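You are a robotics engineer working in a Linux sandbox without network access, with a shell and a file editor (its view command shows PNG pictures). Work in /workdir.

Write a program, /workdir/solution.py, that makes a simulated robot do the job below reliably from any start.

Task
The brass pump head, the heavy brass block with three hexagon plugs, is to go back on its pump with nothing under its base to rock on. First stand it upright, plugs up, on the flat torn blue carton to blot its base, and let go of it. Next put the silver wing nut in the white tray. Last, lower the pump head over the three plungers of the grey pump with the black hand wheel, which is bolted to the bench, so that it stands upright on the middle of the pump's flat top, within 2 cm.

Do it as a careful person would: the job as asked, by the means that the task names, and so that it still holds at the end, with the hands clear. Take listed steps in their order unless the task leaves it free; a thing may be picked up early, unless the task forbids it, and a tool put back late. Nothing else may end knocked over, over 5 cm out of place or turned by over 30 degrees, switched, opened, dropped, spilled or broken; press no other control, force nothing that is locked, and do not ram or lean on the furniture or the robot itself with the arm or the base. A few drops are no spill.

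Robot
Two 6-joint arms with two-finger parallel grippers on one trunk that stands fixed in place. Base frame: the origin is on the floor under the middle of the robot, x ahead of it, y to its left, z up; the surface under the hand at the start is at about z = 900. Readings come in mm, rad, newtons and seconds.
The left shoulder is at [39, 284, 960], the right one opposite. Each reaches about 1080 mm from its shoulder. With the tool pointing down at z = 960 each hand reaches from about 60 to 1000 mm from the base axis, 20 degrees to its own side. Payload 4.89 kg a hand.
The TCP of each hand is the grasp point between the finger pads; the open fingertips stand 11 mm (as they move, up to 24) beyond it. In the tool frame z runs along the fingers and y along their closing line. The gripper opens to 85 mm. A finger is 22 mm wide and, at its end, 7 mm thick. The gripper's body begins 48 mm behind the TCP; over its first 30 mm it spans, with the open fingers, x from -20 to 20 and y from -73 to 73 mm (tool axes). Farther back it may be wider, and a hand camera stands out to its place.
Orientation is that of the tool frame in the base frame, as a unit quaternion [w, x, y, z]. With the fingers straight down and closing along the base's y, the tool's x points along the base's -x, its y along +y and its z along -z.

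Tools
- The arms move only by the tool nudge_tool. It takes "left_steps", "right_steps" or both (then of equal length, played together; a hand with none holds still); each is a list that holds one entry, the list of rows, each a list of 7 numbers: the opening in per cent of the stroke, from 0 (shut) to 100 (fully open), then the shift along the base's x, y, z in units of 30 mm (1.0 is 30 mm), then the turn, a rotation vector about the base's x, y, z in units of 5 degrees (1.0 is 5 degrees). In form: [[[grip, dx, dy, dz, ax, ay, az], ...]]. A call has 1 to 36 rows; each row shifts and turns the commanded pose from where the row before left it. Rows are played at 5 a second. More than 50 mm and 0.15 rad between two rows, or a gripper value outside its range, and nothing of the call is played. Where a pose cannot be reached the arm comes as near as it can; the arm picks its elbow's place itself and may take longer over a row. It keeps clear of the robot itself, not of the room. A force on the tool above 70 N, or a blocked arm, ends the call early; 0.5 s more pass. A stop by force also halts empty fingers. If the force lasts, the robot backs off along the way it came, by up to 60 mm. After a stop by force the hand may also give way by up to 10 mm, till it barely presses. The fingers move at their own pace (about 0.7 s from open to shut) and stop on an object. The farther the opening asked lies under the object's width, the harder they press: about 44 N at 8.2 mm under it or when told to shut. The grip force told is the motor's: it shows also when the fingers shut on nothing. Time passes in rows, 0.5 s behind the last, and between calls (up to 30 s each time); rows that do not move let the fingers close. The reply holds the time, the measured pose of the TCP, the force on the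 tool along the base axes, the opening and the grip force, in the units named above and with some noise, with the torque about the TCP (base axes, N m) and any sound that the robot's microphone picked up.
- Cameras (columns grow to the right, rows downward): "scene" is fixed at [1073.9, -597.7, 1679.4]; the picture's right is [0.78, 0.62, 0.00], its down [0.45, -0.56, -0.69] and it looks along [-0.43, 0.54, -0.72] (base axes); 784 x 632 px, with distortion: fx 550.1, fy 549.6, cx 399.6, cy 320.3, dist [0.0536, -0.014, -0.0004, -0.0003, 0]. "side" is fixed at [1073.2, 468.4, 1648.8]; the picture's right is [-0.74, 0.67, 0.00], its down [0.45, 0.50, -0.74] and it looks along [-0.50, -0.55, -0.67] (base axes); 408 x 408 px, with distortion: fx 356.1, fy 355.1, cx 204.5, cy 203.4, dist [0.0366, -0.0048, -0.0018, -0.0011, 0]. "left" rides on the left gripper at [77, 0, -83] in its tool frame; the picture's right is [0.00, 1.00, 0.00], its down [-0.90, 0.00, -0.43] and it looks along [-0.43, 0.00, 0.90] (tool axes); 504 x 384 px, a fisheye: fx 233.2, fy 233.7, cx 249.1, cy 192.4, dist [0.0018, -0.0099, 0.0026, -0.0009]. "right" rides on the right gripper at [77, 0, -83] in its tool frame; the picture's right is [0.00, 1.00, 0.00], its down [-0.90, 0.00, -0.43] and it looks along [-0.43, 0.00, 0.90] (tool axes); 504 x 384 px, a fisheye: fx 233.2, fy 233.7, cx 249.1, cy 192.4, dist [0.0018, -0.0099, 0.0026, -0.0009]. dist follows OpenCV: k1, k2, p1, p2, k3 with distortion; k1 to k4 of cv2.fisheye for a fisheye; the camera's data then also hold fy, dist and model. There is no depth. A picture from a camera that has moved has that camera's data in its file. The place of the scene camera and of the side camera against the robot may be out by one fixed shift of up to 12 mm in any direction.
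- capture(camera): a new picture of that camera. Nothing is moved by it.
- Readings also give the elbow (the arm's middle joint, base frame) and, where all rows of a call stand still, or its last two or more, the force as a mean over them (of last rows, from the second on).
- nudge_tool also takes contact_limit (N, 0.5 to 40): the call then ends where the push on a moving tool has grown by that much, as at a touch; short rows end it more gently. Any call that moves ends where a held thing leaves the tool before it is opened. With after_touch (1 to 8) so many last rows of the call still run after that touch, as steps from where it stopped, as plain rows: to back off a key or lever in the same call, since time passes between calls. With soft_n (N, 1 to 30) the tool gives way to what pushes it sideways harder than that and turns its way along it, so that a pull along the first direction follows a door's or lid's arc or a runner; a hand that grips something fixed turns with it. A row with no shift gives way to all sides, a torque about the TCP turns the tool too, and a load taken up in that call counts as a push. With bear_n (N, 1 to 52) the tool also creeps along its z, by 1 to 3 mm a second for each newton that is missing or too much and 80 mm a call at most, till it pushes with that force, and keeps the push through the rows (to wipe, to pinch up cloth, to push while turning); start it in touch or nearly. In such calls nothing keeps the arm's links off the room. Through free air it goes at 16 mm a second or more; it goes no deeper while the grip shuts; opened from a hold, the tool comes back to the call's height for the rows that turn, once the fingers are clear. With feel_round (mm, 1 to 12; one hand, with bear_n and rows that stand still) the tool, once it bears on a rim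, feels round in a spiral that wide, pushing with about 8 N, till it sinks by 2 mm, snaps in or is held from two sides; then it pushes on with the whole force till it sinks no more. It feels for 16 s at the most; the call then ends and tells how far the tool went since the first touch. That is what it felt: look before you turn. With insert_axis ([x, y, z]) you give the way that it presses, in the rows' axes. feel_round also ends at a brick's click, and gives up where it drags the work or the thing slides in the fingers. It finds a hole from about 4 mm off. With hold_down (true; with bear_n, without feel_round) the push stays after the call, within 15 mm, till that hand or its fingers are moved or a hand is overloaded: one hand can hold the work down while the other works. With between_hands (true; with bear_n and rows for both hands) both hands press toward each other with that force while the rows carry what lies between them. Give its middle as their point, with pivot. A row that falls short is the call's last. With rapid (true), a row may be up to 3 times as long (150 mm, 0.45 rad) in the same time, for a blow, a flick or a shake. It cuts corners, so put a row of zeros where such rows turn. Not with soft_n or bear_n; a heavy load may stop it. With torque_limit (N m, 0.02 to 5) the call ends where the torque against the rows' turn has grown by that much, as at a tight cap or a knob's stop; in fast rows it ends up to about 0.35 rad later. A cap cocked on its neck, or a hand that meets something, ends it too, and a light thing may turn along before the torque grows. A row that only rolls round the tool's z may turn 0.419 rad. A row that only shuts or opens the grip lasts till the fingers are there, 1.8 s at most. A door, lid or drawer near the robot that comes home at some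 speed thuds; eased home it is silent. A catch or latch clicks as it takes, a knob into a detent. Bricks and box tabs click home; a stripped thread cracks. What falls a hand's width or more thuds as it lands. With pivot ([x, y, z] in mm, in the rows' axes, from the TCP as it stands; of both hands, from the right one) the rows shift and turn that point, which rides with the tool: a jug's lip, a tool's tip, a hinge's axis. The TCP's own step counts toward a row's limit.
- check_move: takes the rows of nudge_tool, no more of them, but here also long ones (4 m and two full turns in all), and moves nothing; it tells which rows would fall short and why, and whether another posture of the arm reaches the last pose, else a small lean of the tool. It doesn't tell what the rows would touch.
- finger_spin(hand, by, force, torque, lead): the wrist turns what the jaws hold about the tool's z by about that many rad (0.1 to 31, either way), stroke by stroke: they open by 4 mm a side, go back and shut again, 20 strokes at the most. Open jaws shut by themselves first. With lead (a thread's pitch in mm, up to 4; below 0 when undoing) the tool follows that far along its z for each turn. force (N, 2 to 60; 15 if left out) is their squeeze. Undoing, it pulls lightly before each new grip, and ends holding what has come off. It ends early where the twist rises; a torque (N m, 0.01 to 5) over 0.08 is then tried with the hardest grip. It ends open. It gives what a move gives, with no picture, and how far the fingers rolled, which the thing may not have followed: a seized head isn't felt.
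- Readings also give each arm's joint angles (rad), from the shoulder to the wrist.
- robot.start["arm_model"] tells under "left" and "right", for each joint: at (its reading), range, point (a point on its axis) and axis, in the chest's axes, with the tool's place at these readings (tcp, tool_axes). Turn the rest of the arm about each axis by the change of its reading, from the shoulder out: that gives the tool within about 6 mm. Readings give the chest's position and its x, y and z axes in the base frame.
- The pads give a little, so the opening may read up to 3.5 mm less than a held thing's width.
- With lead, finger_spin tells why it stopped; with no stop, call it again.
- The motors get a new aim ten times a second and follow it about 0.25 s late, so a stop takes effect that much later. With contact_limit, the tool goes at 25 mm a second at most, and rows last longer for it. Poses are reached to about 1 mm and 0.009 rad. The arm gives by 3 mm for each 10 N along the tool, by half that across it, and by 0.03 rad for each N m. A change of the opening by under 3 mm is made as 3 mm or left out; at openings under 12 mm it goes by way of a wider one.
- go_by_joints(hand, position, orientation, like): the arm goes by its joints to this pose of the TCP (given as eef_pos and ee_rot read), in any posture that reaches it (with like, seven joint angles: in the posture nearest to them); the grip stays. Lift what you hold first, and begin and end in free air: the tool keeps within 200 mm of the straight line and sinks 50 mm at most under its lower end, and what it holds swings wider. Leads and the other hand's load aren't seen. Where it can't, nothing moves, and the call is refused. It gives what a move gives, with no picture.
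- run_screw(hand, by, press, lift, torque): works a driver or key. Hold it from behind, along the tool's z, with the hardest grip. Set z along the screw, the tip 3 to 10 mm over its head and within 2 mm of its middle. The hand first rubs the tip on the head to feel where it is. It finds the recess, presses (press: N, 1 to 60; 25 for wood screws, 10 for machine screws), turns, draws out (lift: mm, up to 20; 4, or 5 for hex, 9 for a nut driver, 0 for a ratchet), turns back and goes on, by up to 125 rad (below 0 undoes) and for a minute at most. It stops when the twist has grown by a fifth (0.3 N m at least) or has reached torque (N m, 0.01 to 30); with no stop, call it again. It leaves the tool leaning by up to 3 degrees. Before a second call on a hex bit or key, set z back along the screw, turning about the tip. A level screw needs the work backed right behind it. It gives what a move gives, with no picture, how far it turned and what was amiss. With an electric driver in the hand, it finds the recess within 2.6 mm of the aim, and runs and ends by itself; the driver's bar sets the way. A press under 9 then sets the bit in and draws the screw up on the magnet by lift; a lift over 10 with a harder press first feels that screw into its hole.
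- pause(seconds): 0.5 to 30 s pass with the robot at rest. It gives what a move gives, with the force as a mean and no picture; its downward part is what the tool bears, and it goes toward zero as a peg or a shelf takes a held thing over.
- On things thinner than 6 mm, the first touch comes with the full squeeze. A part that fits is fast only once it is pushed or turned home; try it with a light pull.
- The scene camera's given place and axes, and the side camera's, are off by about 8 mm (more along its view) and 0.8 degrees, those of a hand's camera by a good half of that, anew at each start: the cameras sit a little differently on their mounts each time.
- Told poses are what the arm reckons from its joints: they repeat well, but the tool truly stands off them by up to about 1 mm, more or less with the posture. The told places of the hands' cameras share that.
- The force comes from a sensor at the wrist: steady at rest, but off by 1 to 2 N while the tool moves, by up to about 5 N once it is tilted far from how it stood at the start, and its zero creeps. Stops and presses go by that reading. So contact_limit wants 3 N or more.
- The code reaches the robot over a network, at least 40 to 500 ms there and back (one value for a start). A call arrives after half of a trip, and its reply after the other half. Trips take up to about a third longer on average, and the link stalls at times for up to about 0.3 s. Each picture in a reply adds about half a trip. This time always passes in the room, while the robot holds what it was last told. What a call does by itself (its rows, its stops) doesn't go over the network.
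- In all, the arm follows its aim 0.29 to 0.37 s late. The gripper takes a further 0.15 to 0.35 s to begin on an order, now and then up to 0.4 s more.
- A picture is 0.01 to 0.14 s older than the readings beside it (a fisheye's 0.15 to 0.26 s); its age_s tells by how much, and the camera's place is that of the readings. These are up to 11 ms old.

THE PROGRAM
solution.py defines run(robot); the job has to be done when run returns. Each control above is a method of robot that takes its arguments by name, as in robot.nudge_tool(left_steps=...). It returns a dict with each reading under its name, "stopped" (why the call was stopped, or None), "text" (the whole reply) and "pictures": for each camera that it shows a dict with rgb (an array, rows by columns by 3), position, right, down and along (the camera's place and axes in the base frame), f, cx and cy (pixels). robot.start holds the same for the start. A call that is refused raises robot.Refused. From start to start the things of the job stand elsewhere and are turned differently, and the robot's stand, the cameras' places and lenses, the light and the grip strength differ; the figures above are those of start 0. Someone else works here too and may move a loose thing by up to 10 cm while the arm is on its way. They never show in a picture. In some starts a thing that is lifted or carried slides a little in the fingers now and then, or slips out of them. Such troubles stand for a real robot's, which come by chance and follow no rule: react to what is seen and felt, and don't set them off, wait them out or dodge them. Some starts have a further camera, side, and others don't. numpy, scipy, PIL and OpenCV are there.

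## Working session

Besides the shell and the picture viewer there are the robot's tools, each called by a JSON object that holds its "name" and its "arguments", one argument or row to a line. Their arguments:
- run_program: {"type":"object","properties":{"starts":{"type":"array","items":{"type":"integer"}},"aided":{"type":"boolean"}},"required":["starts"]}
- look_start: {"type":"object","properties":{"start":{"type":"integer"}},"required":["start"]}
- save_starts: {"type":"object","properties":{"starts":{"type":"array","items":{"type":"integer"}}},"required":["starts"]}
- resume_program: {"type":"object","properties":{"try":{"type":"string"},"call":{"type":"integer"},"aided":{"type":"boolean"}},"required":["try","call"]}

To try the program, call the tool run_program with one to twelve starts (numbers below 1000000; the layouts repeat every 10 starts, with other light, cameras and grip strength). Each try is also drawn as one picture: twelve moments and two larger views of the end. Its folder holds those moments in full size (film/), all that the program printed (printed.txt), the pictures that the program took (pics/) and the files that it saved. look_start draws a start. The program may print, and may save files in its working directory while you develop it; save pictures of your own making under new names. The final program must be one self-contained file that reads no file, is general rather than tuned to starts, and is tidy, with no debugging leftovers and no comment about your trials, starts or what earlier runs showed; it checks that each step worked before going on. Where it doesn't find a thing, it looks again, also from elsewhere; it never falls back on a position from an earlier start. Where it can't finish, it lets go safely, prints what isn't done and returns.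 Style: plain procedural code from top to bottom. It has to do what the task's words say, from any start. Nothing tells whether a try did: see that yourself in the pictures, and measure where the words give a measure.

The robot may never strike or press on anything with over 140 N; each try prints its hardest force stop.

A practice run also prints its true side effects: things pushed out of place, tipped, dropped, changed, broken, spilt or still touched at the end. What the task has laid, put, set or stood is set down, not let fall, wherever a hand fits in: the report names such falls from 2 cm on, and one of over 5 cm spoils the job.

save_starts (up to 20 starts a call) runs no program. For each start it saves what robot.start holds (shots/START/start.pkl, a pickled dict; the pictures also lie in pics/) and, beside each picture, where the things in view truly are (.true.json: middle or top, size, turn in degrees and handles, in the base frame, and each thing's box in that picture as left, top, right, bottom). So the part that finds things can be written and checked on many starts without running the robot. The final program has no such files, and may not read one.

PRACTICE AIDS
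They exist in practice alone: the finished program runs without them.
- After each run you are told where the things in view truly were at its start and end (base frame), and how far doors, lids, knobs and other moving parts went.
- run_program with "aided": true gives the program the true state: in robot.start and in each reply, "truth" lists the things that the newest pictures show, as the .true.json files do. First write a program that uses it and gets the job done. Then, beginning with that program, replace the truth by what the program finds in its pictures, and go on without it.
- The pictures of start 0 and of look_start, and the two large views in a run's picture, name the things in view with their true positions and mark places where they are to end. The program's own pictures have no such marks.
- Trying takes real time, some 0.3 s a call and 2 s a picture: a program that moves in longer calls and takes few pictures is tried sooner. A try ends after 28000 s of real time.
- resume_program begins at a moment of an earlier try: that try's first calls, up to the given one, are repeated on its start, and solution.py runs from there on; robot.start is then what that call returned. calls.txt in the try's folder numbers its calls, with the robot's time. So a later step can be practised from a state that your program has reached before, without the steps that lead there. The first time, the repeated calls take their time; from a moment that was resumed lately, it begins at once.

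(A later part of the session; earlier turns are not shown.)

```bash
cd /workdir && ls dev && cat dev/mk.sh && cat dev/p1_geo.py
```

```text
G.py
cal0_left.npy
cam.py
data.py
e1.py
kin.py
lib.py
lmount.pkl
m1.py
m2.py
mk.sh
mont.py
p1_geo.py
p2_find.py
p3_move.py
p4_job.py
rmount.pkl
show.py
t1.py
t10.py
t11.py
t12.py
t2.py
t3.py
t4.py
t5.py
t6.py
t7.py
t8.py
t9.py
tail.py
trouble.py
tv.py
v1.py
cd /workdir; cat dev/p[1-9]_*.py > dev/G.py
case "$1" in dev) cat dev/G.py dev/tail.py $2 > solution.py;; final) cp dev/G.py solution.py;; esac
"""Blot the brass pump head on the carton, put the wing nut in the tray, seat the head on its pump.

Lengths are in mm and angles in degrees. A pose is a 4 x 4 matrix in the base frame.
"""
import itertools

import cv2
import numpy as np
from scipy import ndimage
from scipy.optimize import least_squares
from scipy.spatial.transform import Rotation

BENCH = 900.0
UP = np.array([0.0, 0.0, 1.0])
SIDE = {'left': 1, 'right': -1}
AREA, AREA_HALF = np.array([650.0, 0.0, BENCH]), 480  # the middle and half side of the square that is searched
STATIONS = [(620, 230, 1220, -10), (680, 340, 1200, 5), (480, 260, 1220, 5)]  # survey poses: x, |y|, z, lean
CAMERA_PLACE, CAMERA_AXIS = np.array([77, 0, -83]), np.array([-0.43, 0, 0.9])  # in the tool's axes

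state = {}


# ---------------------------------------------------------------- poses

def turn(axis, degrees):
    pose = np.eye(4)
    pose[:3, :3] = Rotation.from_euler(axis, degrees, degrees=True).as_matrix()
    return pose


def shift(x, y, z):
    pose = np.eye(4)
    pose[:3, 3] = x, y, z
    return pose


def placed(point, yaw):
    return shift(*point) @ turn('z', yaw)


def apply(pose, points):
    return np.asarray(points, float) @ pose[:3, :3].T + pose[:3, 3]


def nudged(pose, change):
    """The pose moved by change[:3] and turned by the rotation vector change[3:], in its own axes."""
    step = shift(*change[:3])
    step[:3, :3] = cv2.Rodrigues(np.radians(np.asarray(change[3:], float)))[0]
    return pose @ step


def yaw_of(pose):
    return np.degrees(np.arctan2(pose[1, 0], pose[0, 0]))


def tilt_of(pose):
    return np.degrees(np.arccos(np.clip(pose[2, 2], -1, 1)))


def wrapped(degrees):
    return (degrees + 180) % 360 - 180


def apart(a, b):
    """Level distance between two poses."""
    return np.linalg.norm(a[:2, 3] - b[:2, 3])


def unit(vectors):
    return vectors / (np.linalg.norm(vectors, axis=-1, keepdims=True) + 1e-9)


# ---------------------------------------------------------------- shapes of the things

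def ring(x, y, z, radius, count=24):
    angles = np.arange(count) * 2 * np.pi / count
    return np.c_[x + radius * np.cos(angles), y + radius * np.sin(angles), np.full(count, float(z))]


def post(x, y, bottom, top, radius):
    return np.r_[ring(x, y, bottom, radius), ring(x, y, top, radius)]


def pipe(start, end, z, radius):
    return post(z, 0, start, end, radius)[:, ::-1]


def rounded_box(length, width, z, radius):
    corner = ring(0, 0, z, radius, 16)
    signs = [(1, 1), (-1, 1), (-1, -1), (1, -1)]
    return np.concatenate([corner[np.arange(4 * k, 4 * k + 5) % 16]
                           + [sx * (length / 2 - radius), sy * (width / 2 - radius), 0]
                           for k, (sx, sy) in enumerate(signs)])


def edges(loops, spacing):
    """Evenly spread points on closed loops, each with its direction: an n x 6 array."""
    found = []
    for loop in loops:
        loop = np.r_[loop, loop[:1]]
        sides = np.diff(loop, axis=0)
        way = np.r_[0, np.cumsum(np.linalg.norm(sides, axis=1))]
        count = max(8, round(way[-1] / spacing))
        at = (np.arange(count) + 0.5) * way[-1] / count
        side = np.searchsorted(way, at) - 1
        along = unit(sides[side])
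        found.append(np.c_[loop[side] + along * (at - way[side])[:, None], along])
    return np.concatenate(found)


# Head and deck share their axes: x along the three plungers, y toward the fifth bolt hole, z up.
BOLTS = [(-54, -22), (54, -22), (-54, 22), (54, 22), (0, 22)]
PLUNGERS = [(-30, 0), (0, 0), (30, 0)]


HEAD = ([np.r_[rounded_box(131, 56.8, 0, 5), rounded_box(131, 56.8, 8.5, 5)],
         pipe(-54.3, 54.3, 36.4, 10), pipe(-65.2, 65.2, 36.4, 8.6)]
        + [post(x, y, 8, 23.8, 6.6) for x, y in BOLTS]
        + [post(x, y, *size) for x, y in PLUNGERS for size in ((8, 24, 15.8), (20, 48, 12.3), (48, 57, 10))])
HEAD_HOLES = [edges([ring(x, y, 24.5, 3.1)], 0.8) for x, y in BOLTS]
HEAD_PORTS = [edges([ring(36.4, 0, end * 65.2, 4.8)[::-end, ::-1]], 1.2) for end in (-1, 1)]
HEAD_BASE = np.array(list(itertools.product(np.linspace(-66, 66, 7), (-29, 0, 29), [0])))
DECK_HEIGHT = 82.0
DECK_HOLES = [edges([ring(x, y, 0, 3)], 1.0) for x, y in BOLTS]
DECK_RIM = edges([rounded_box(131.6, 59.2, 0, 5)], 4)
DECK_EDGES = np.concatenate([DECK_RIM, *DECK_HOLES])
PLATE = [np.r_[rounded_box(190, 129.5, -DECK_HEIGHT, 3), rounded_box(190, 129.5, 8 - DECK_HEIGHT, 3)]]
PUMP_BOXES = [(-68, 68, 32, 0), (-74, 74, 52, -12), (68, 125, 42, 10)] + [(x - 6, x + 6, 6, 28) for x, _ in PLUNGERS]
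SEALS = [post(x, y, 0, 5, 10) for x, y in PLUNGERS]
NUT = [np.r_[ring(0, 0, 0, 7), ring(0, 0, 10, 5.7)]] + [
    np.concatenate([ring(side * x, z, y, radius)[:, [0, 2, 1]]
                    for x, z, radius in ((6, 6, 3.5), (15.3, 15.3, 3.7)) for y in (-1.5, 1.5)]) for side in (-1, 1)]
NUT_TOP = edges([ring(0, 0, 10, 3.2), ring(0, 0, 10, 5.7)], 1.5)
NUT_FOOT = edges([ring(0, 0, 0, 3.2), ring(0, 0, 0, 7)], 1.5)
NUT_ON_ITS_SIDE = shift(0, 4, 9.3) @ turn('x', 114)
TRAY_RIM = edges([rounded_box(109, 79, 18, 10)], 4)
CARTON_RIM = edges([rounded_box(108, 60, 0, 2)], 4)
HAND_CAMERA = np.array(list(itertools.product((40, 100), (-25, 25), (-110, -72))))


def gripper_solids(width):
    """The fingers and the body, a little too large, in the tool's axes."""
    tip, gap = 24 - 13 * (width / 85) ** 3, width / 2
    sections = [(11.5, gap, gap + 9, tip), (11.5, gap, gap + 16, tip - 38),
                (20, gap + 1, gap + 24, tip - 44), (20, 9, gap / 2 + 55, -62)]
    solids = [np.array([(sx * x, sy * y, z) for x, *ys, z in pair for y in ys for sx in (-1, 1)])
              for pair in zip(sections, sections[1:]) for sy in (-1, 1)]
    return solids + [np.r_[rounded_box(76, 60, -76, 5), rounded_box(44, 60, -58, 5)]]


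# ---------------------------------------------------------------- readings and pictures

def call(control, **arguments):
    state['reading'] = getattr(state['robot'], control)(**arguments)
    return state['reading']


def where(hand):
    pose = shift(*state['reading'][hand + '_eef_pos'])
    pose[:3, :3] = Rotation.from_quat(np.roll(state['reading'][hand + '_ee_rot'], -1)).as_matrix()
    return pose


def opening(hand):
    return state['reading'][hand + '_width']


def camera_pose(view):
    return nudged(view['told'], state['mount'].get(view['name'], np.zeros(6)))


def eye_of(view, pose):
    """The camera's place in a thing's axes."""
    return apply(np.linalg.inv(pose), camera_pose(view)[:3, 3])


def project(view, points, camera=None):
    """Pixels at which points of the base frame show."""
    camera = camera_pose(view) if camera is None else camera
    x, y, z = np.moveaxis((points - camera[:3, 3]) @ camera[:3, :3], -1, 0)
    k = view['dist']
    if view['model'] == 'fisheye':
        radius = np.hypot(x, y) + 1e-9
        angle = np.arctan2(radius, z)
        scale = angle * np.polyval([*k[::-1], 1], angle ** 2) / radius
    else:
        z = np.maximum(z, 1)
        scale = np.polyval([k[1], k[0], 1], np.minimum((x * x + y * y) / z ** 2, 2)) / z
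    return np.stack([view['f'] * x * scale + view['cx'], view['fy'] * y * scale + view['cy']], -1)


def sample(image, pixels):
    pixels = pixels.astype(np.float32)
    return cv2.remap(image, pixels[..., 0], pixels[..., 1], cv2.INTER_LINEAR)


def grid(middle, half, step):
    """Points of a level square; the first index runs along x, the second along y."""
    offsets = np.arange(-half, half + step / 2, step)
    x, y = np.meshgrid(offsets, offsets, indexing='ij')
    return np.stack([x, y, 0 * x], -1) + middle


def capture(name):
    """A new picture with its camera, its log brightness, and its colours as told from the bench's."""
    picture = call('capture', camera=name)['pictures'][name]
    view = dict(picture, name=name, told=shift(*picture['position']))
    view['told'][:3, :3] = np.array([picture['right'], picture['down'], picture['along']]).T
    view['tones'] = cv2.GaussianBlur(picture['rgb'].astype(np.float32), (0, 0), 0.7)
    log = np.log(view['tones'] + 12)
    view['light'] = log.mean(2)
    rows, columns = np.indices(view['light'].shape)
    view['valid'] = np.float32((np.hypot(columns - view['cx'], rows - view['cy']) < 1.03 * view['f'])
                               | (view['model'] != 'fisheye'))
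    if name in SIDE:
        for solid in gripper_solids(opening(name)):
            corners = project(view, apply(where(name), solid))
            cv2.fillConvexPoly(view['valid'], cv2.convexHull(np.int32(corners)), 0)
    colour = log - view['light'][..., None]
    if name not in state['bench colour']:
        pixels = project(view, grid([600, 0, BENCH], 300, 10))
        seen = sample(view['valid'], pixels) > 0.99
        light = sample(view['light'], pixels)[seen]
        plain = (light > np.percentile(light, 30)) & (light < np.percentile(light, 80))
        state['bench colour'][name] = np.median(sample(colour, pixels)[seen][plain], axis=0)
    colour -= state['bench colour'][name]
    glare = np.minimum((view['tones'][..., 1] - 225) / 40, 0.5)
    view['brass'] = np.clip(np.maximum((colour @ np.float32([-0.2, 1.2, -1]) - 0.1) / 0.3, glare), 0, 1)
    view['blue'] = np.clip((colour @ np.float32([-1, 0, 1]) - 0.2) / 0.4, 0, 1)
    return view


# ---------------------------------------------------------------- fitting shapes to pictures

def outline(view, solids, pose, spacing=2.5):
    """Edge points, in the thing's axes, of the silhouette of convex solids."""
    eye = eye_of(view, pose)
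    axes = np.linalg.svd([unit(solids[0].mean(0) - eye)])[2]
    axes[0] *= np.sign(axes[0] @ -eye)
    axes[2] = np.cross(axes[0], axes[1])

    def flat(points):
        seen = (points - eye) @ axes.T
        return seen[:, 1:] / np.maximum(seen[:, :1], 5)

    spread = flat(np.concatenate(solids))
    low, scale = spread.min(0), 280 / np.ptp(spread, axis=0).max()
    mask, loops = np.zeros((300, 300), np.uint8), []
    for solid in solids:
        corners = np.float32((flat(solid) - low) * scale + 10)
        hull = cv2.convexHull(corners, returnPoints=False).ravel()
        cv2.fillConvexPoly(mask, np.int32(corners[hull] * 16), 1, shift=4)
        loops.append(solid[hull])
    rim = edges(loops, spacing)
    at = flat(rim[:, :3])
    outward = unit(flat(rim[:, :3] + rim[:, 3:]) - at) @ [[0, -1], [1, 0]]
    beside = np.int32((at - low) * scale + 10.5 + 2.5 * outward)
    return rim[mask[beside[:, 1], beside[:, 0]] == 0]


def edge_pixels(view, rim, pose):
    """Where edge points show, and their normals in the picture (outward on a silhouette)."""
    pixels, ahead = project(view, apply(pose, [rim[:, :3], rim[:, :3] + 0.5 * rim[:, 3:]]))
    return pixels, unit(ahead - pixels) @ [[0, -1], [1, 0]]


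def snap(view, rim, pose, reach, kind):
    """Move edge points along their normals to the best edge of a kind: 'brass', 'hole' or 'plain'."""
    pixels, normals = edge_pixels(view, rim, pose)
    steps = np.arange(-reach - 2.5, reach + 2.6, 0.5)
    lines = pixels[:, None] + normals[:, None] * steps[:, None]
    tones = sample(view['tones'], lines)
    rise = (tones[:, 6:-4] - tones[:, 4:-6]) / (tones.mean((1, 2), keepdims=True) + 15)
    strength = np.maximum(-rise.mean(2), 0) if kind == 'hole' else np.abs(rise).mean(2)
    merit = strength * (1 - 0.4 * (steps[5:-5] / reach) ** 2)
    if kind == 'brass':
        brass = sample(view['brass'], lines)
        merit = np.sqrt(merit) * np.clip(brass[:, 1:-9] - brass[:, 10:] + 0.1, 0.01, 1)
    padded = np.pad(strength, ((0, 0), (1, 1)), constant_values=9)
    merit[(strength < padded[:, :-2]) | (strength < padded[:, 2:]) | (strength < 0.025)] = 0
    best, rows = merit.argmax(1), np.arange(len(rim))
    before, peak, after = (padded[rows, best + k] for k in range(3))
    offset = steps[best + 5] + 0.25 * (after - before) / (2 * peak - before - after + 1e-6)
    good = (merit[rows, best] > 0.025) & (sample(view['valid'], lines)[rows, best + 5] > 0.99)
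    return np.c_[rim[:, :3], pixels + normals * offset[:, None], normals][good]


def misfit(view, marks, pose, camera=None):
    """Pixels by which snapped edge points miss their places."""
    return ((project(view, apply(pose, marks[:, :3]), camera) - marks[:, 3:5]) * marks[:, 5:]).sum(1)


def fit(views, features, pose, slack, reaches):
    """Draw a pose onto the edges in the views; slack is how far each of its six values may stray.

    Gives the share of the edge points that then lie on an edge, and the pose.
    """
    change, slack = np.zeros(6), np.array(slack, float)
    for reach in reaches:
        now = nudged(pose, change)
        marks = [(view, snap(view, rim, now, reach, kind))
                 for view in views for rim, kind in features(view, now) if kind != 'hole' or reach < 7]

        def errors(values):
            missed = np.concatenate([misfit(view, found, nudged(pose, values)) for view, found in marks])
            return np.r_[softened(missed, reach / 4), values / slack]

        change = least_squares(errors, change, x_scale=slack, max_nfev=12).x
    now = nudged(pose, change)
    return support(views, features, now), now


def softened(errors, scale):
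    return np.sign(errors) * np.sqrt(np.log1p((errors / scale) ** 2))


def support(views, features, pose):
    hits = seen = 0
    for view in views:
        for rim, kind in features(view, pose):
            hits += np.sum(np.abs(misfit(view, snap(view, rim, pose, 2, kind), pose)) < 1.2)
            seen += np.sum(sample(view['valid'], edge_pixels(view, rim, pose)[0][None]) > 0.99) + 0.1 * len(rim)
    return hits / seen


def edge_field(view, layer, points):
    """Thin edges, as doubled angles, of a picture laid flat on a level grid."""
    pixels = project(view, points)
    flat = sample(view[layer], pixels)
    across, down = cv2.Sobel(flat, cv2.CV_32F, 1, 0), cv2.Sobel(flat, cv2.CV_32F, 0, 1)
    thin = cv2.Canny(np.int16(500 * across), np.int16(500 * down), 50, 50, L2gradient=True) > 0
    slope = (down + 1j * across) * thin * (sample(view['valid'], pixels) > 0.99)
    return ndimage.gaussian_filter(-2.5 * slope ** 2 / (np.abs(slope) ** 2 + 0.06), 0.9)


def match(views, layer, features, poses, middle, half, step, count=3):
    """The best places, as (score, pose), for a shape slid over a level square in the given poses."""
    def shape(view, pose):
        return np.concatenate([rim for rim, _ in features(view, shift(*middle) @ pose)])

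    places = grid(middle, half, step)
    size, margin = len(places), int(np.abs(shape(views[0], poses[0])[:, :3]).max() * 1.5 / step) + 6
    points = grid(middle, half + margin * step, step)
    fields, scores = {}, np.zeros((len(poses), size, size), np.float32)
    for (score, pose), (number, view) in itertools.product(zip(scores, poses), enumerate(views)):
        rim = shape(view, pose)
        at, along = apply(pose, rim[:, :3]), rim[:, 3:] @ pose[:3, :3].T
        sight = at + middle - camera_pose(view)[:3, 3]
        heights = np.round(at[:, 2] / (3 * step)) * 3 * step
        at -= sight * ((at[:, 2] - heights) / sight[:, 2])[:, None]
        along = unit(along - sight * (along[:, 2] / sight[:, 2])[:, None])
        weights = np.complex64((along[:, 0] - 1j * along[:, 1]) ** 2 / len(rim) / len(views))
        cells = np.int32(np.round(at[:, :2] / step)).clip(-margin, margin) + margin
        for (i, j), height, weight in zip(cells, heights, weights):
            if (number, height) not in fields:
                fields[number, height] = edge_field(view, layer, points + height * UP)
            score += (fields[number, height][i:i + size, j:j + size] * weight).real
    best = scores.max(0)
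    peaks = sorted(map(tuple, np.argwhere(best == ndimage.maximum_filter(best, 11))), key=lambda cell: -best[cell])
    return [(best[i, j], shift(*places[i, j]) @ poses[scores[:, i, j].argmax()]) for i, j in peaks[:count]]
```

```bash
cd /workdir && cat dev/p2_find.py
```

```text
# ---------------------------------------------------------------- spotting the things
# A spotter gives (score, pose) for what it sees within a level square about a place.

def best_of(found):
    return max(found, key=lambda item: item[0], default=(0, None))


def yaws(step, span=180):
    return [turn('z', yaw) for yaw in range(0, span, step)]


def fixed(rim):
    return lambda view, pose: [(rim, 'plain')]


def pump_features(view, pose):
    return [(DECK_EDGES, 'plain'), (outline(view, SEALS, pose), 'plain'), (outline(view, PLATE, pose, 8), 'plain')]


def nut_features(view, pose):
    return [(outline(view, NUT, pose, 1.5), 'plain'), (NUT_TOP if eye_of(view, pose)[2] > 5 else NUT_FOOT, 'plain')]


def head_features(view, pose):
    eye = eye_of(view, pose)
    holes = [hole for hole in HEAD_HOLES if not behind_towers(hole[:, :3].mean(0), eye)]
    ports = [port for port in HEAD_PORTS if unit(eye - port[0, :3])[0] * np.sign(port[0, 0]) > 0.25]
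    return [(outline(view, HEAD, pose), 'brass')] + [(hole, 'hole') for hole in holes + ports]


def behind_towers(point, eye):
    x, y, z = (point + np.arange(2, 60, 2)[:, None] * unit(eye - point)).T
    return eye[2] < 40 or np.any((np.abs(y) < 14) & (np.abs(x) < np.where(z < 47, 68, 44)) & (z < 58))


def face(view, layer, pose, length, width):
    """A layer of the picture on a rectangle about a pose."""
    return sample(view[layer], project(view, apply(pose, grid(0, 0.5, 0.05) * [length, width, 1])))


def spot_pump(view, place, half):
    shape = fixed(np.r_[DECK_RIM, edges([PLATE[0][20:]], 8)])
    return match([view], 'light', shape, yaws(6), [*place[:2], BENCH + DECK_HEIGHT], half, 3)


def spot_carton(view, place, half):
    found = []
    for score, pose in match([view], 'blue', fixed(CARTON_RIM), yaws(4), [*place[:2], BENCH + 11], half, 2.5):
        seen = face(view, 'valid', pose, 100, 54) * (1 - face(view, 'brass', pose, 100, 54)) > 0.5
        blue = np.sum(face(view, 'blue', pose, 100, 54)[seen] > 0.3) / max(seen.sum(), 0.6 * seen.size)
        found.append((blue * np.sqrt(np.clip(score, 0, 1)), pose))
    return found


def spot_tray(view, place, half):
    found = []
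    for _, pose in match([view], 'light', fixed(TRAY_RIM), yaws(4), [*place[:2], BENCH], half, 2.5, count=4):
        score, pose = fit([view], fixed(TRAY_RIM), pose, [5, 5, 1, 0.1, 0.1, 5], (4, 2))
        steps = np.abs(np.diff(face(view, 'light', pose @ shift(0, 0, 6), 80, 50)))
        seen = face(view, 'valid', pose @ shift(0, 0, 6), 80, 50)[:, 1:] > 0.99
        found.append((score - 1.5 * np.sum(steps[seen] > 0.12) / (seen.sum() + 1), pose))
    return found


def spot_head(view, place, half):
    found = []
    for level, least in itertools.product((BENCH + 5, BENCH + DECK_HEIGHT + 5), (0.35, 0.6)):
        points = grid([*place[:2], level + 15], half + 70, 2)
        brass = sample(view['brass'] * view['valid'], project(view, points))
        labels, count = ndimage.label(cv2.GaussianBlur(brass, (0, 0), 3) > least)
        for patch in (points[labels == label] for label in range(1, count + 1)):
            centre, size, angle = cv2.minAreaRect(np.float32(patch[:, :2]))
            pose = placed([*centre, level], angle + 90 * (size[0] < size[1]))
            if 1000 < len(patch) < 5000 and (level < BENCH + 50 or apart(pose, state['pump']) < 70):
                _, pose = fit([view], head_features, pose, [20, 20, 8, 3, 3, 10], (14, 8))
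                score, pose = fit([view], head_features, pose, [5, 5, 5, 5, 5, 5], (8, 6, 4, 2))
                found.append((score, by_fifth_hole([view], pose, HEAD_HOLES[4])))
    return found


def by_fifth_hole(views, pose, hole):
    """The pose, turned end for end if the fifth bolt hole shows better that way."""
    return max((pose, pose @ turn('z', 180)), key=lambda way: support(views, fixed(hole), way))


def track_head(view, guess):
    """The head near a guess that may be out by a slide in the fingers."""
    found = []
    for z, (x, pitch) in itertools.product((0, -12), ((0, 0), (7, 0), (-7, 0), (0, 8), (0, -8))):
        start = nudged(guess, [x, 0, z, 0, pitch, 0])
        found.append(fit([view], head_features, start, [6, 4, 8, 4, 5, 5], (16, 10, 6, 4, 3, 2)))
        if found[-1][0] > 0.7:
            break
    return best_of(found)


def spot_nut(views, place, half):
    found = []
    for poses in (yaws(12), [yaw @ NUT_ON_ITS_SIDE for yaw in yaws(15, 360)]):
        for _, pose in match(views, 'light', nut_features, poses, place, half, 1, count=4):
            found.append(fit(views, nut_features, pose, [2, 2, 1.5, 2, 2, 4], (3, 2)))
    return found


def sight_pump(view, rough):
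    """The pump in a close view, even if that camera is well off its told place."""
    poses = [placed(height * UP, yaw_of(rough) + yaw) for height in range(-16, 17, 8) for yaw in (-4, 0, 4)]
    _, pose = match([view], 'light', pump_features, poses, rough[:3, 3], 36, 1.5)[0]
    return fit([view], pump_features, pose, [5, 5, 6, 1, 1, 2], (5, 3, 2))


def calibrate(sightings):
    """Fit the hand cameras' mounts and the pump's pose to (view, pose) sightings of it."""
    rough = placed([*sightings[0][1][:2, 3], BENCH + DECK_HEIGHT], yaw_of(sightings[0][1]))
    marks = [np.concatenate([snap(view, rim, pose, 2, kind) for rim, kind in pump_features(view, pose)])
             for view, pose in sightings]
    slack = np.r_[[3, 3, 6, 0.35, 0.35, 0.35] * 2, 20, 20, 1, 5, [0.7] * 3 * len(sightings)]

    def errors(values):
        mounts = dict(zip(SIDE, values[:12].reshape(2, 6)))
        missed = [misfit(view, found, nudged(rough, [*values[12:15] + stray, 0, 0, values[15]]),
                         nudged(view['told'], mounts[view['name']]))
                  for (view, _), found, stray in zip(sightings, marks, values[16:].reshape(-1, 3))]
        return np.r_[0.5 * softened(np.concatenate(missed), 0.7), values / slack]

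    values = least_squares(errors, 0 * slack, x_scale=slack).x
    state['mount'] = dict(zip(SIDE, values[:12].reshape(2, 6)))
    pump = nudged(rough, [*values[12:15], 0, 0, values[15]])
    return by_fifth_hole([view for view, _ in sightings], pump, DECK_HOLES[4])
```

```bash
cd /workdir && cat dev/p3_move.py
```

```text
# ---------------------------------------------------------------- moving the arms

def tool(point, heading, lean):
    """A tool pose with the fingers down, leaning forward along the heading; the camera trails."""
    return placed(point, heading) @ turn('y', 180 - lean)


def raised(pose, height):
    return shift(0, 0, height) @ pose


def arm_base(hand):
    return np.array([60, 420 * SIDE[hand], 960])


def azimuth(hand, point):
    x, y = point[:2] - arm_base(hand)[:2]
    return np.degrees(np.arctan2(y, x))


def twist(hand, pose):
    """How far the tool is turned from heading straight away from its arm's base."""
    return wrapped(np.degrees(np.arctan2(-pose[0, 1], pose[1, 1])) - azimuth(hand, pose[:3, 3]))


def reachable(hand, pose):
    wrist = pose[:3, 3] - 242 * pose[:3, 2] - arm_base(hand)
    swing = np.arctan2(wrist[1], wrist[0]) + SIDE[hand] * np.arcsin(min(134 / np.hypot(*wrist[:2]), 1))
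    axis = np.array([-np.sin(swing), np.cos(swing), 0])
    span = np.linalg.norm(wrist - 100 * unit(np.cross(pose[:3, 2], axis)) + 134 * SIDE[hand] * axis)
    return span < 808 and abs(twist(hand, pose)) < 145


def hand_points(width):
    """Points on the outside of a hand and its camera, in the tool's axes."""
    solids = gripper_solids(width)
    return np.concatenate(solids + [solids[0] * [0, 1, 1], solids[1] * [0, 1, 1], HAND_CAMERA])


def gaps(points):
    """For the pump's parts and the standing head: how far points are beside each and under its top."""
    boxes = [(state['pump'], *box) for box in PUMP_BOXES] if 'pump' in state else []
    for pose, first, last, half, top in boxes + ([(state['head'], -66, 66, 29, 57)] if 'head' in state else []):
        x, y, z = apply(np.linalg.inv(pose), points).T
        yield np.hypot(x - np.clip(x, first, last), y - np.clip(y, -half, half)), top - z


def passable(hand, pose, body, height, margin):
    """The pose, raised till the body's points clear the bench and what stands on it, and drawn into reach."""
    for _ in range(40):
        points = apply(pose, body)
        rises = [under + margin - 2.5 * np.maximum(beside - margin - 2, 0) for beside, under in gaps(points)]
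        clear = raised(pose, max(0, np.max([BENCH + height - points[:, 2], *rises])))
        if reachable(hand, clear):
            break
        pose = shift(*6 * unit((arm_base(hand) - pose[:3, 3]) * [1, 1, 0])) @ pose
    return clear


def sweep(hand, start, end, via=None):
    """Closely spaced tool poses from start to end, turning the way that the wrist allows."""
    corners = np.array([start[:3, 3], *([] if via is None else [via]), end[:3, 3]])
    way = np.r_[0, np.cumsum(np.linalg.norm(np.diff(corners, axis=0), axis=1) + 1e-6)]
    first, last = (azimuth(hand, pose[:3, 3]) + twist(hand, pose) for pose in (start, end))
    rest = turn('z', -first) @ start
    tilt = turn_between(rest, turn('z', -last) @ end)
    poses = []
    for share in np.linspace(0, 1, 2 + int(max(way[-1] / 24, abs(last - first) / 7))):
        pose = turn('z', first + share * (last - first)) @ nudged(np.eye(4), [0, 0, 0, *share * tilt]) @ rest
        pose[:3, 3] = [np.interp(share * way[-1], way, values) for values in corners.T]
        poses.append(pose)
    return poses


def turn_between(start, end):
    return Rotation.from_matrix(end[:3, :3] @ start[:3, :3].T).as_rotvec(degrees=True)


def follow(hand, poses, step=28, **limits):
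    """Go through tool poses in rows of at most step mm; true if nothing stopped the hand."""
    rows, now = [], where(hand)
    for pose in poses:
        change = np.r_[pose[:3, 3] - now[:3, 3], turn_between(now, pose)]
        count = int(max(np.linalg.norm(change[:3]) / step, np.linalg.norm(change[3:]) / 8)) + 1
        rows += [[state['grip'][hand], *(change / count / [30, 30, 30, 5, 5, 5]).tolist()]] * count
        now = pose
    rows.append([state['grip'][hand]] + [0] * 6)
    for first in range(0, len(rows), 36):
        if call('nudge_tool', **{hand + '_steps': [rows[first:first + 36]]}, **limits)['stopped']:
            return False
    return True


def set_fingers(hand, width):
    state['grip'][hand] = min(width / 0.85, 100)
    call('nudge_tool', **{hand + '_steps': [[[state['grip'][hand]] + [0] * 6] * 4]})


def travel(hand, goal, width=85):
    """Take an empty hand over everything to the goal, or as near to it as is clear."""
    state['grip'][hand] = min(width / 0.85, 100)
    body = np.r_[hand_points(85), hand_points(0)]
    path = [passable(hand, pose, body, 75, 20) for pose in sweep(hand, where(hand), goal)]
    if not follow(hand, path, 40):
        raise RuntimeError(f"the {hand} hand was stopped on its way: {state['reading']['stopped']}")


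def park(hand):
    goal = tool([380, 560 * SIDE[hand], 1200], 0, 0)
    if apart(where(hand), goal) > 20:
        travel(hand, goal)


def use(hand):
    """Get the other hand out of this one's way."""
    park('left' if hand == 'right' else 'right')


def detour(start, end, radius):
    """The corner of the two-legged way that takes a load of this radius over the least clutter."""
    risk = 1 + 15 * ndimage.uniform_filter(state['clutter'], radius // 2)

    def cost(via):
        points = np.r_[np.linspace(start, via, 20), np.linspace(via, end, 20)]
        cells = np.int32((points[1:] - AREA[:2] + AREA_HALF) / 4).clip(0, len(risk) - 1)
        return risk[cells[:, 0], cells[:, 1]] @ np.linalg.norm(np.diff(points, axis=0), axis=1)

    low, high = np.minimum(start, end) - [120, 40], np.maximum(start, end) + [0, 40]
    return min([(start + end) / 2, *itertools.product(*map(np.arange, low, high, (25, 25)))], key=cost)


def route(hand, goal, load, height, margin):
    """Tool poses that carry a load (points in the tool's axes) low over the bench to above the goal."""
    start, body = where(hand), np.r_[load, hand_points(opening(hand))]
    via = detour(start[:2, 3], goal[:2, 3], int(np.ptp(load, axis=0).max() / 4 + 25))
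    ends = [raised(pose, BENCH - pose[2, 3]) for pose in (start, goal)]
    return [passable(hand, pose, body, height, margin) for pose in sweep(hand, *ends, [*via, BENCH])]


# ---------------------------------------------------------------- looking

def viewpoint(hand, point, distance, swing):
    """A tool pose from which the hand's camera looks at a point, as steeply as the arm allows."""
    for lean in range(-15, 50, 5):
        pose = tool([0, 0, 0], azimuth(hand, point) + swing, lean)
        pose[:3, 3] = point - apply(pose, CAMERA_PLACE + distance * CAMERA_AXIS)
        if reachable(hand, pose):
            break
    return pose


def look_at(hand, point, distance, swing=0):
    use(hand)
    travel(hand, viewpoint(hand, np.asarray(point, float), distance, swing))
    return capture(hand)


def nearer_hand(point):
    return min(SIDE, key=lambda hand: np.linalg.norm(point[:2] - arm_base(hand)[:2]))


def survey(station):
    """Pictures of the whole working area from both hands and from the fixed cameras."""
    x, y, z, lean = STATIONS[station]
    for hand in sorted(SIDE, key=lambda hand: where(hand)[1, 3] * SIDE[hand]):
        travel(hand, tool([x, y * SIDE[hand], z], 0, lean))
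    fixed_cameras = [name for name in state['robot'].start['pictures'] if name not in SIDE]
    state['survey'] = [capture(name) for name in [*SIDE, *fixed_cameras]]
    return state['survey']


def likely_places(spotter):
    """Places at which several wide pictures show a thing, best first; surveys anew when they run out."""
    for station in (None, *range(len(STATIONS))):
        found = [[item for item in spotter(view, AREA, AREA_HALF) if item[0] > 0.4]
                 for view in (state['survey'] if station is None else survey(station))]
        ranked = [([best_of([item for item in items if apart(item[1], pose) < 45])[0] for items in found], pose)
                  for items in found for _, pose in sorted(items, key=lambda item: -item[0])]
        tried = []
        for scores, pose in sorted(ranked, key=lambda item: -np.sum(np.square(item[0]))):
            fresh = all(apart(pose, other) > 60 for other in tried)
            if fresh and len(tried) < 2 and (np.count_nonzero(scores) > 1 or max(scores) > 0.7):
                tried.append(pose)
                yield pose


def find(name, last=None):
    """A loose thing's pose from a close look: where it last was, else where wide pictures show it."""
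    spotter, least = SPOTTERS[name]
    for guess in itertools.chain([] if last is None else [last], likely_places(spotter)):
        for swing in (0, 40, -40):
            place = guess[:3, 3]
            score, pose = best_of(spotter(look_at(nearer_hand(place), place, 230, swing), place, 130))
            if score > least and (apart(pose, guess) < 60 or swing):
                return pose
            if score > least / 2:
                guess = pose
            elif swing:
                break
    raise RuntimeError(f'the {name} was not found')


def find_pump():
    """The pump's pose from close looks with both hands, which also calibrate their cameras."""
    for rough in likely_places(spot_pump):
        sightings = []
        for hand in sorted(SIDE, key=lambda hand: hand != nearer_hand(rough[:3, 3])):
            wide = hand == nearer_hand(rough[:3, 3])
            for swing in (0, -85, 85) if wide else (0, -30, 30):
                view = look_at(hand, rough[:3, 3], 175, swing)
                score, pose = sight_pump(view, rough)
                if score > 0.45:
                    sightings.append((view, pose))
                    rough = placed([*pose[:2, 3], rough[2, 3]], yaw_of(pose))
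            if len(sightings) < 2:
                break
        if len(sightings) > 3 and len({view['name'] for view, _ in sightings}) == 2:
            return calibrate(sightings)
    raise RuntimeError('the pump was not found')


def clutter_map(views):
    """For each 4 mm square of the working area: 0 where it is bare, 1 at small things, 2 at the pump."""
    points = grid(AREA + 4 * UP, AREA_HALF, 4)
    busy = np.max([np.abs(edge_field(view, 'light', points)) for view in views], axis=0) > 0.7
    pump = np.min([beside for beside, _ in gaps(points.reshape(-1, 3))], axis=0).reshape(busy.shape) < 15
    return np.float32(np.maximum(busy, 2 * pump))


def newcomers(before, after):
    """Places on the bench where something small has turned up between two surveys, best first."""
    points, found = grid(AREA + 8 * UP, AREA_HALF, 2), []
    for views in zip(before, after):
        flats = [sample(view['light'], project(view, points)) for view in views]
        old, new = (cv2.GaussianBlur(flat, (0, 0), 1) - cv2.GaussianBlur(flat, (0, 0), 4) for flat in flats)
        seen = sample(views[1]['valid'], project(views[1], points)) > 0.99
        gain = cv2.GaussianBlur(((new - old) ** 2 - old ** 2) * seen, (0, 0), 5)
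        peaks = (gain == ndimage.maximum_filter(gain, 25)) & (gain > 3e-4)
        found += zip(np.minimum(gain[peaks], 0.004) ** 0.5 * (1 + (views[0]['name'] in SIDE)), points[peaks])
    places = []
    for _, place in sorted(found, key=lambda item: -item[0] - sum(
            gain for gain, other in found if np.linalg.norm(other - item[1]) < 35)):
        if all(np.linalg.norm(place - other) > 35 for other in places):
            places.append(place)
    return places


def level_at(place):
    """The height of what a small thing would lie on at a place."""
    for pose, length, width, height in ((state['pump'], 70, 34, 0), (state['tray'], 52, 37, 4),
                                        (state['carton'], 62, 38, 1)):
        if np.all(np.abs(apply(np.linalg.inv(pose), place)[:2]) < [length, width]):
            return pose[2, 3] + height
    return BENCH


def look_for_nut(place, half):
    """The nut's pose, or None, from three close looks at a place."""
    place = np.array([*place[:2], level_at(place)])
    views = [look_at(nearer_hand(place), place, 170, swing) for swing in (-55, 0, 55)]
    score, pose = best_of(spot_nut(views, place, half))
    return pose if score > 0.56 else None


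def find_nut(last, before):
    """The nut's pose: on the pump, else where the bench has changed, else around its last place."""
    nut = look_for_nut(state['pump'][:3, 3], 66) if apart(last, state['pump']) < 90 else None
    if nut is None:
        around = [last[:3, 3] + [x, y, 0] for x, y in itertools.product((0, -110, 110), repeat=2)]
        for place, half in [(place, 28) for place in newcomers(before, survey(0))[:4]] + [(place, 65) for place in around]:
            nut = look_for_nut(place, half)
            if nut is not None:
                break
    return nut


SPOTTERS = {'pump head': (spot_head, 0.62), 'carton': (spot_carton, 0.5), 'tray': (spot_tray, 0.55)}
```

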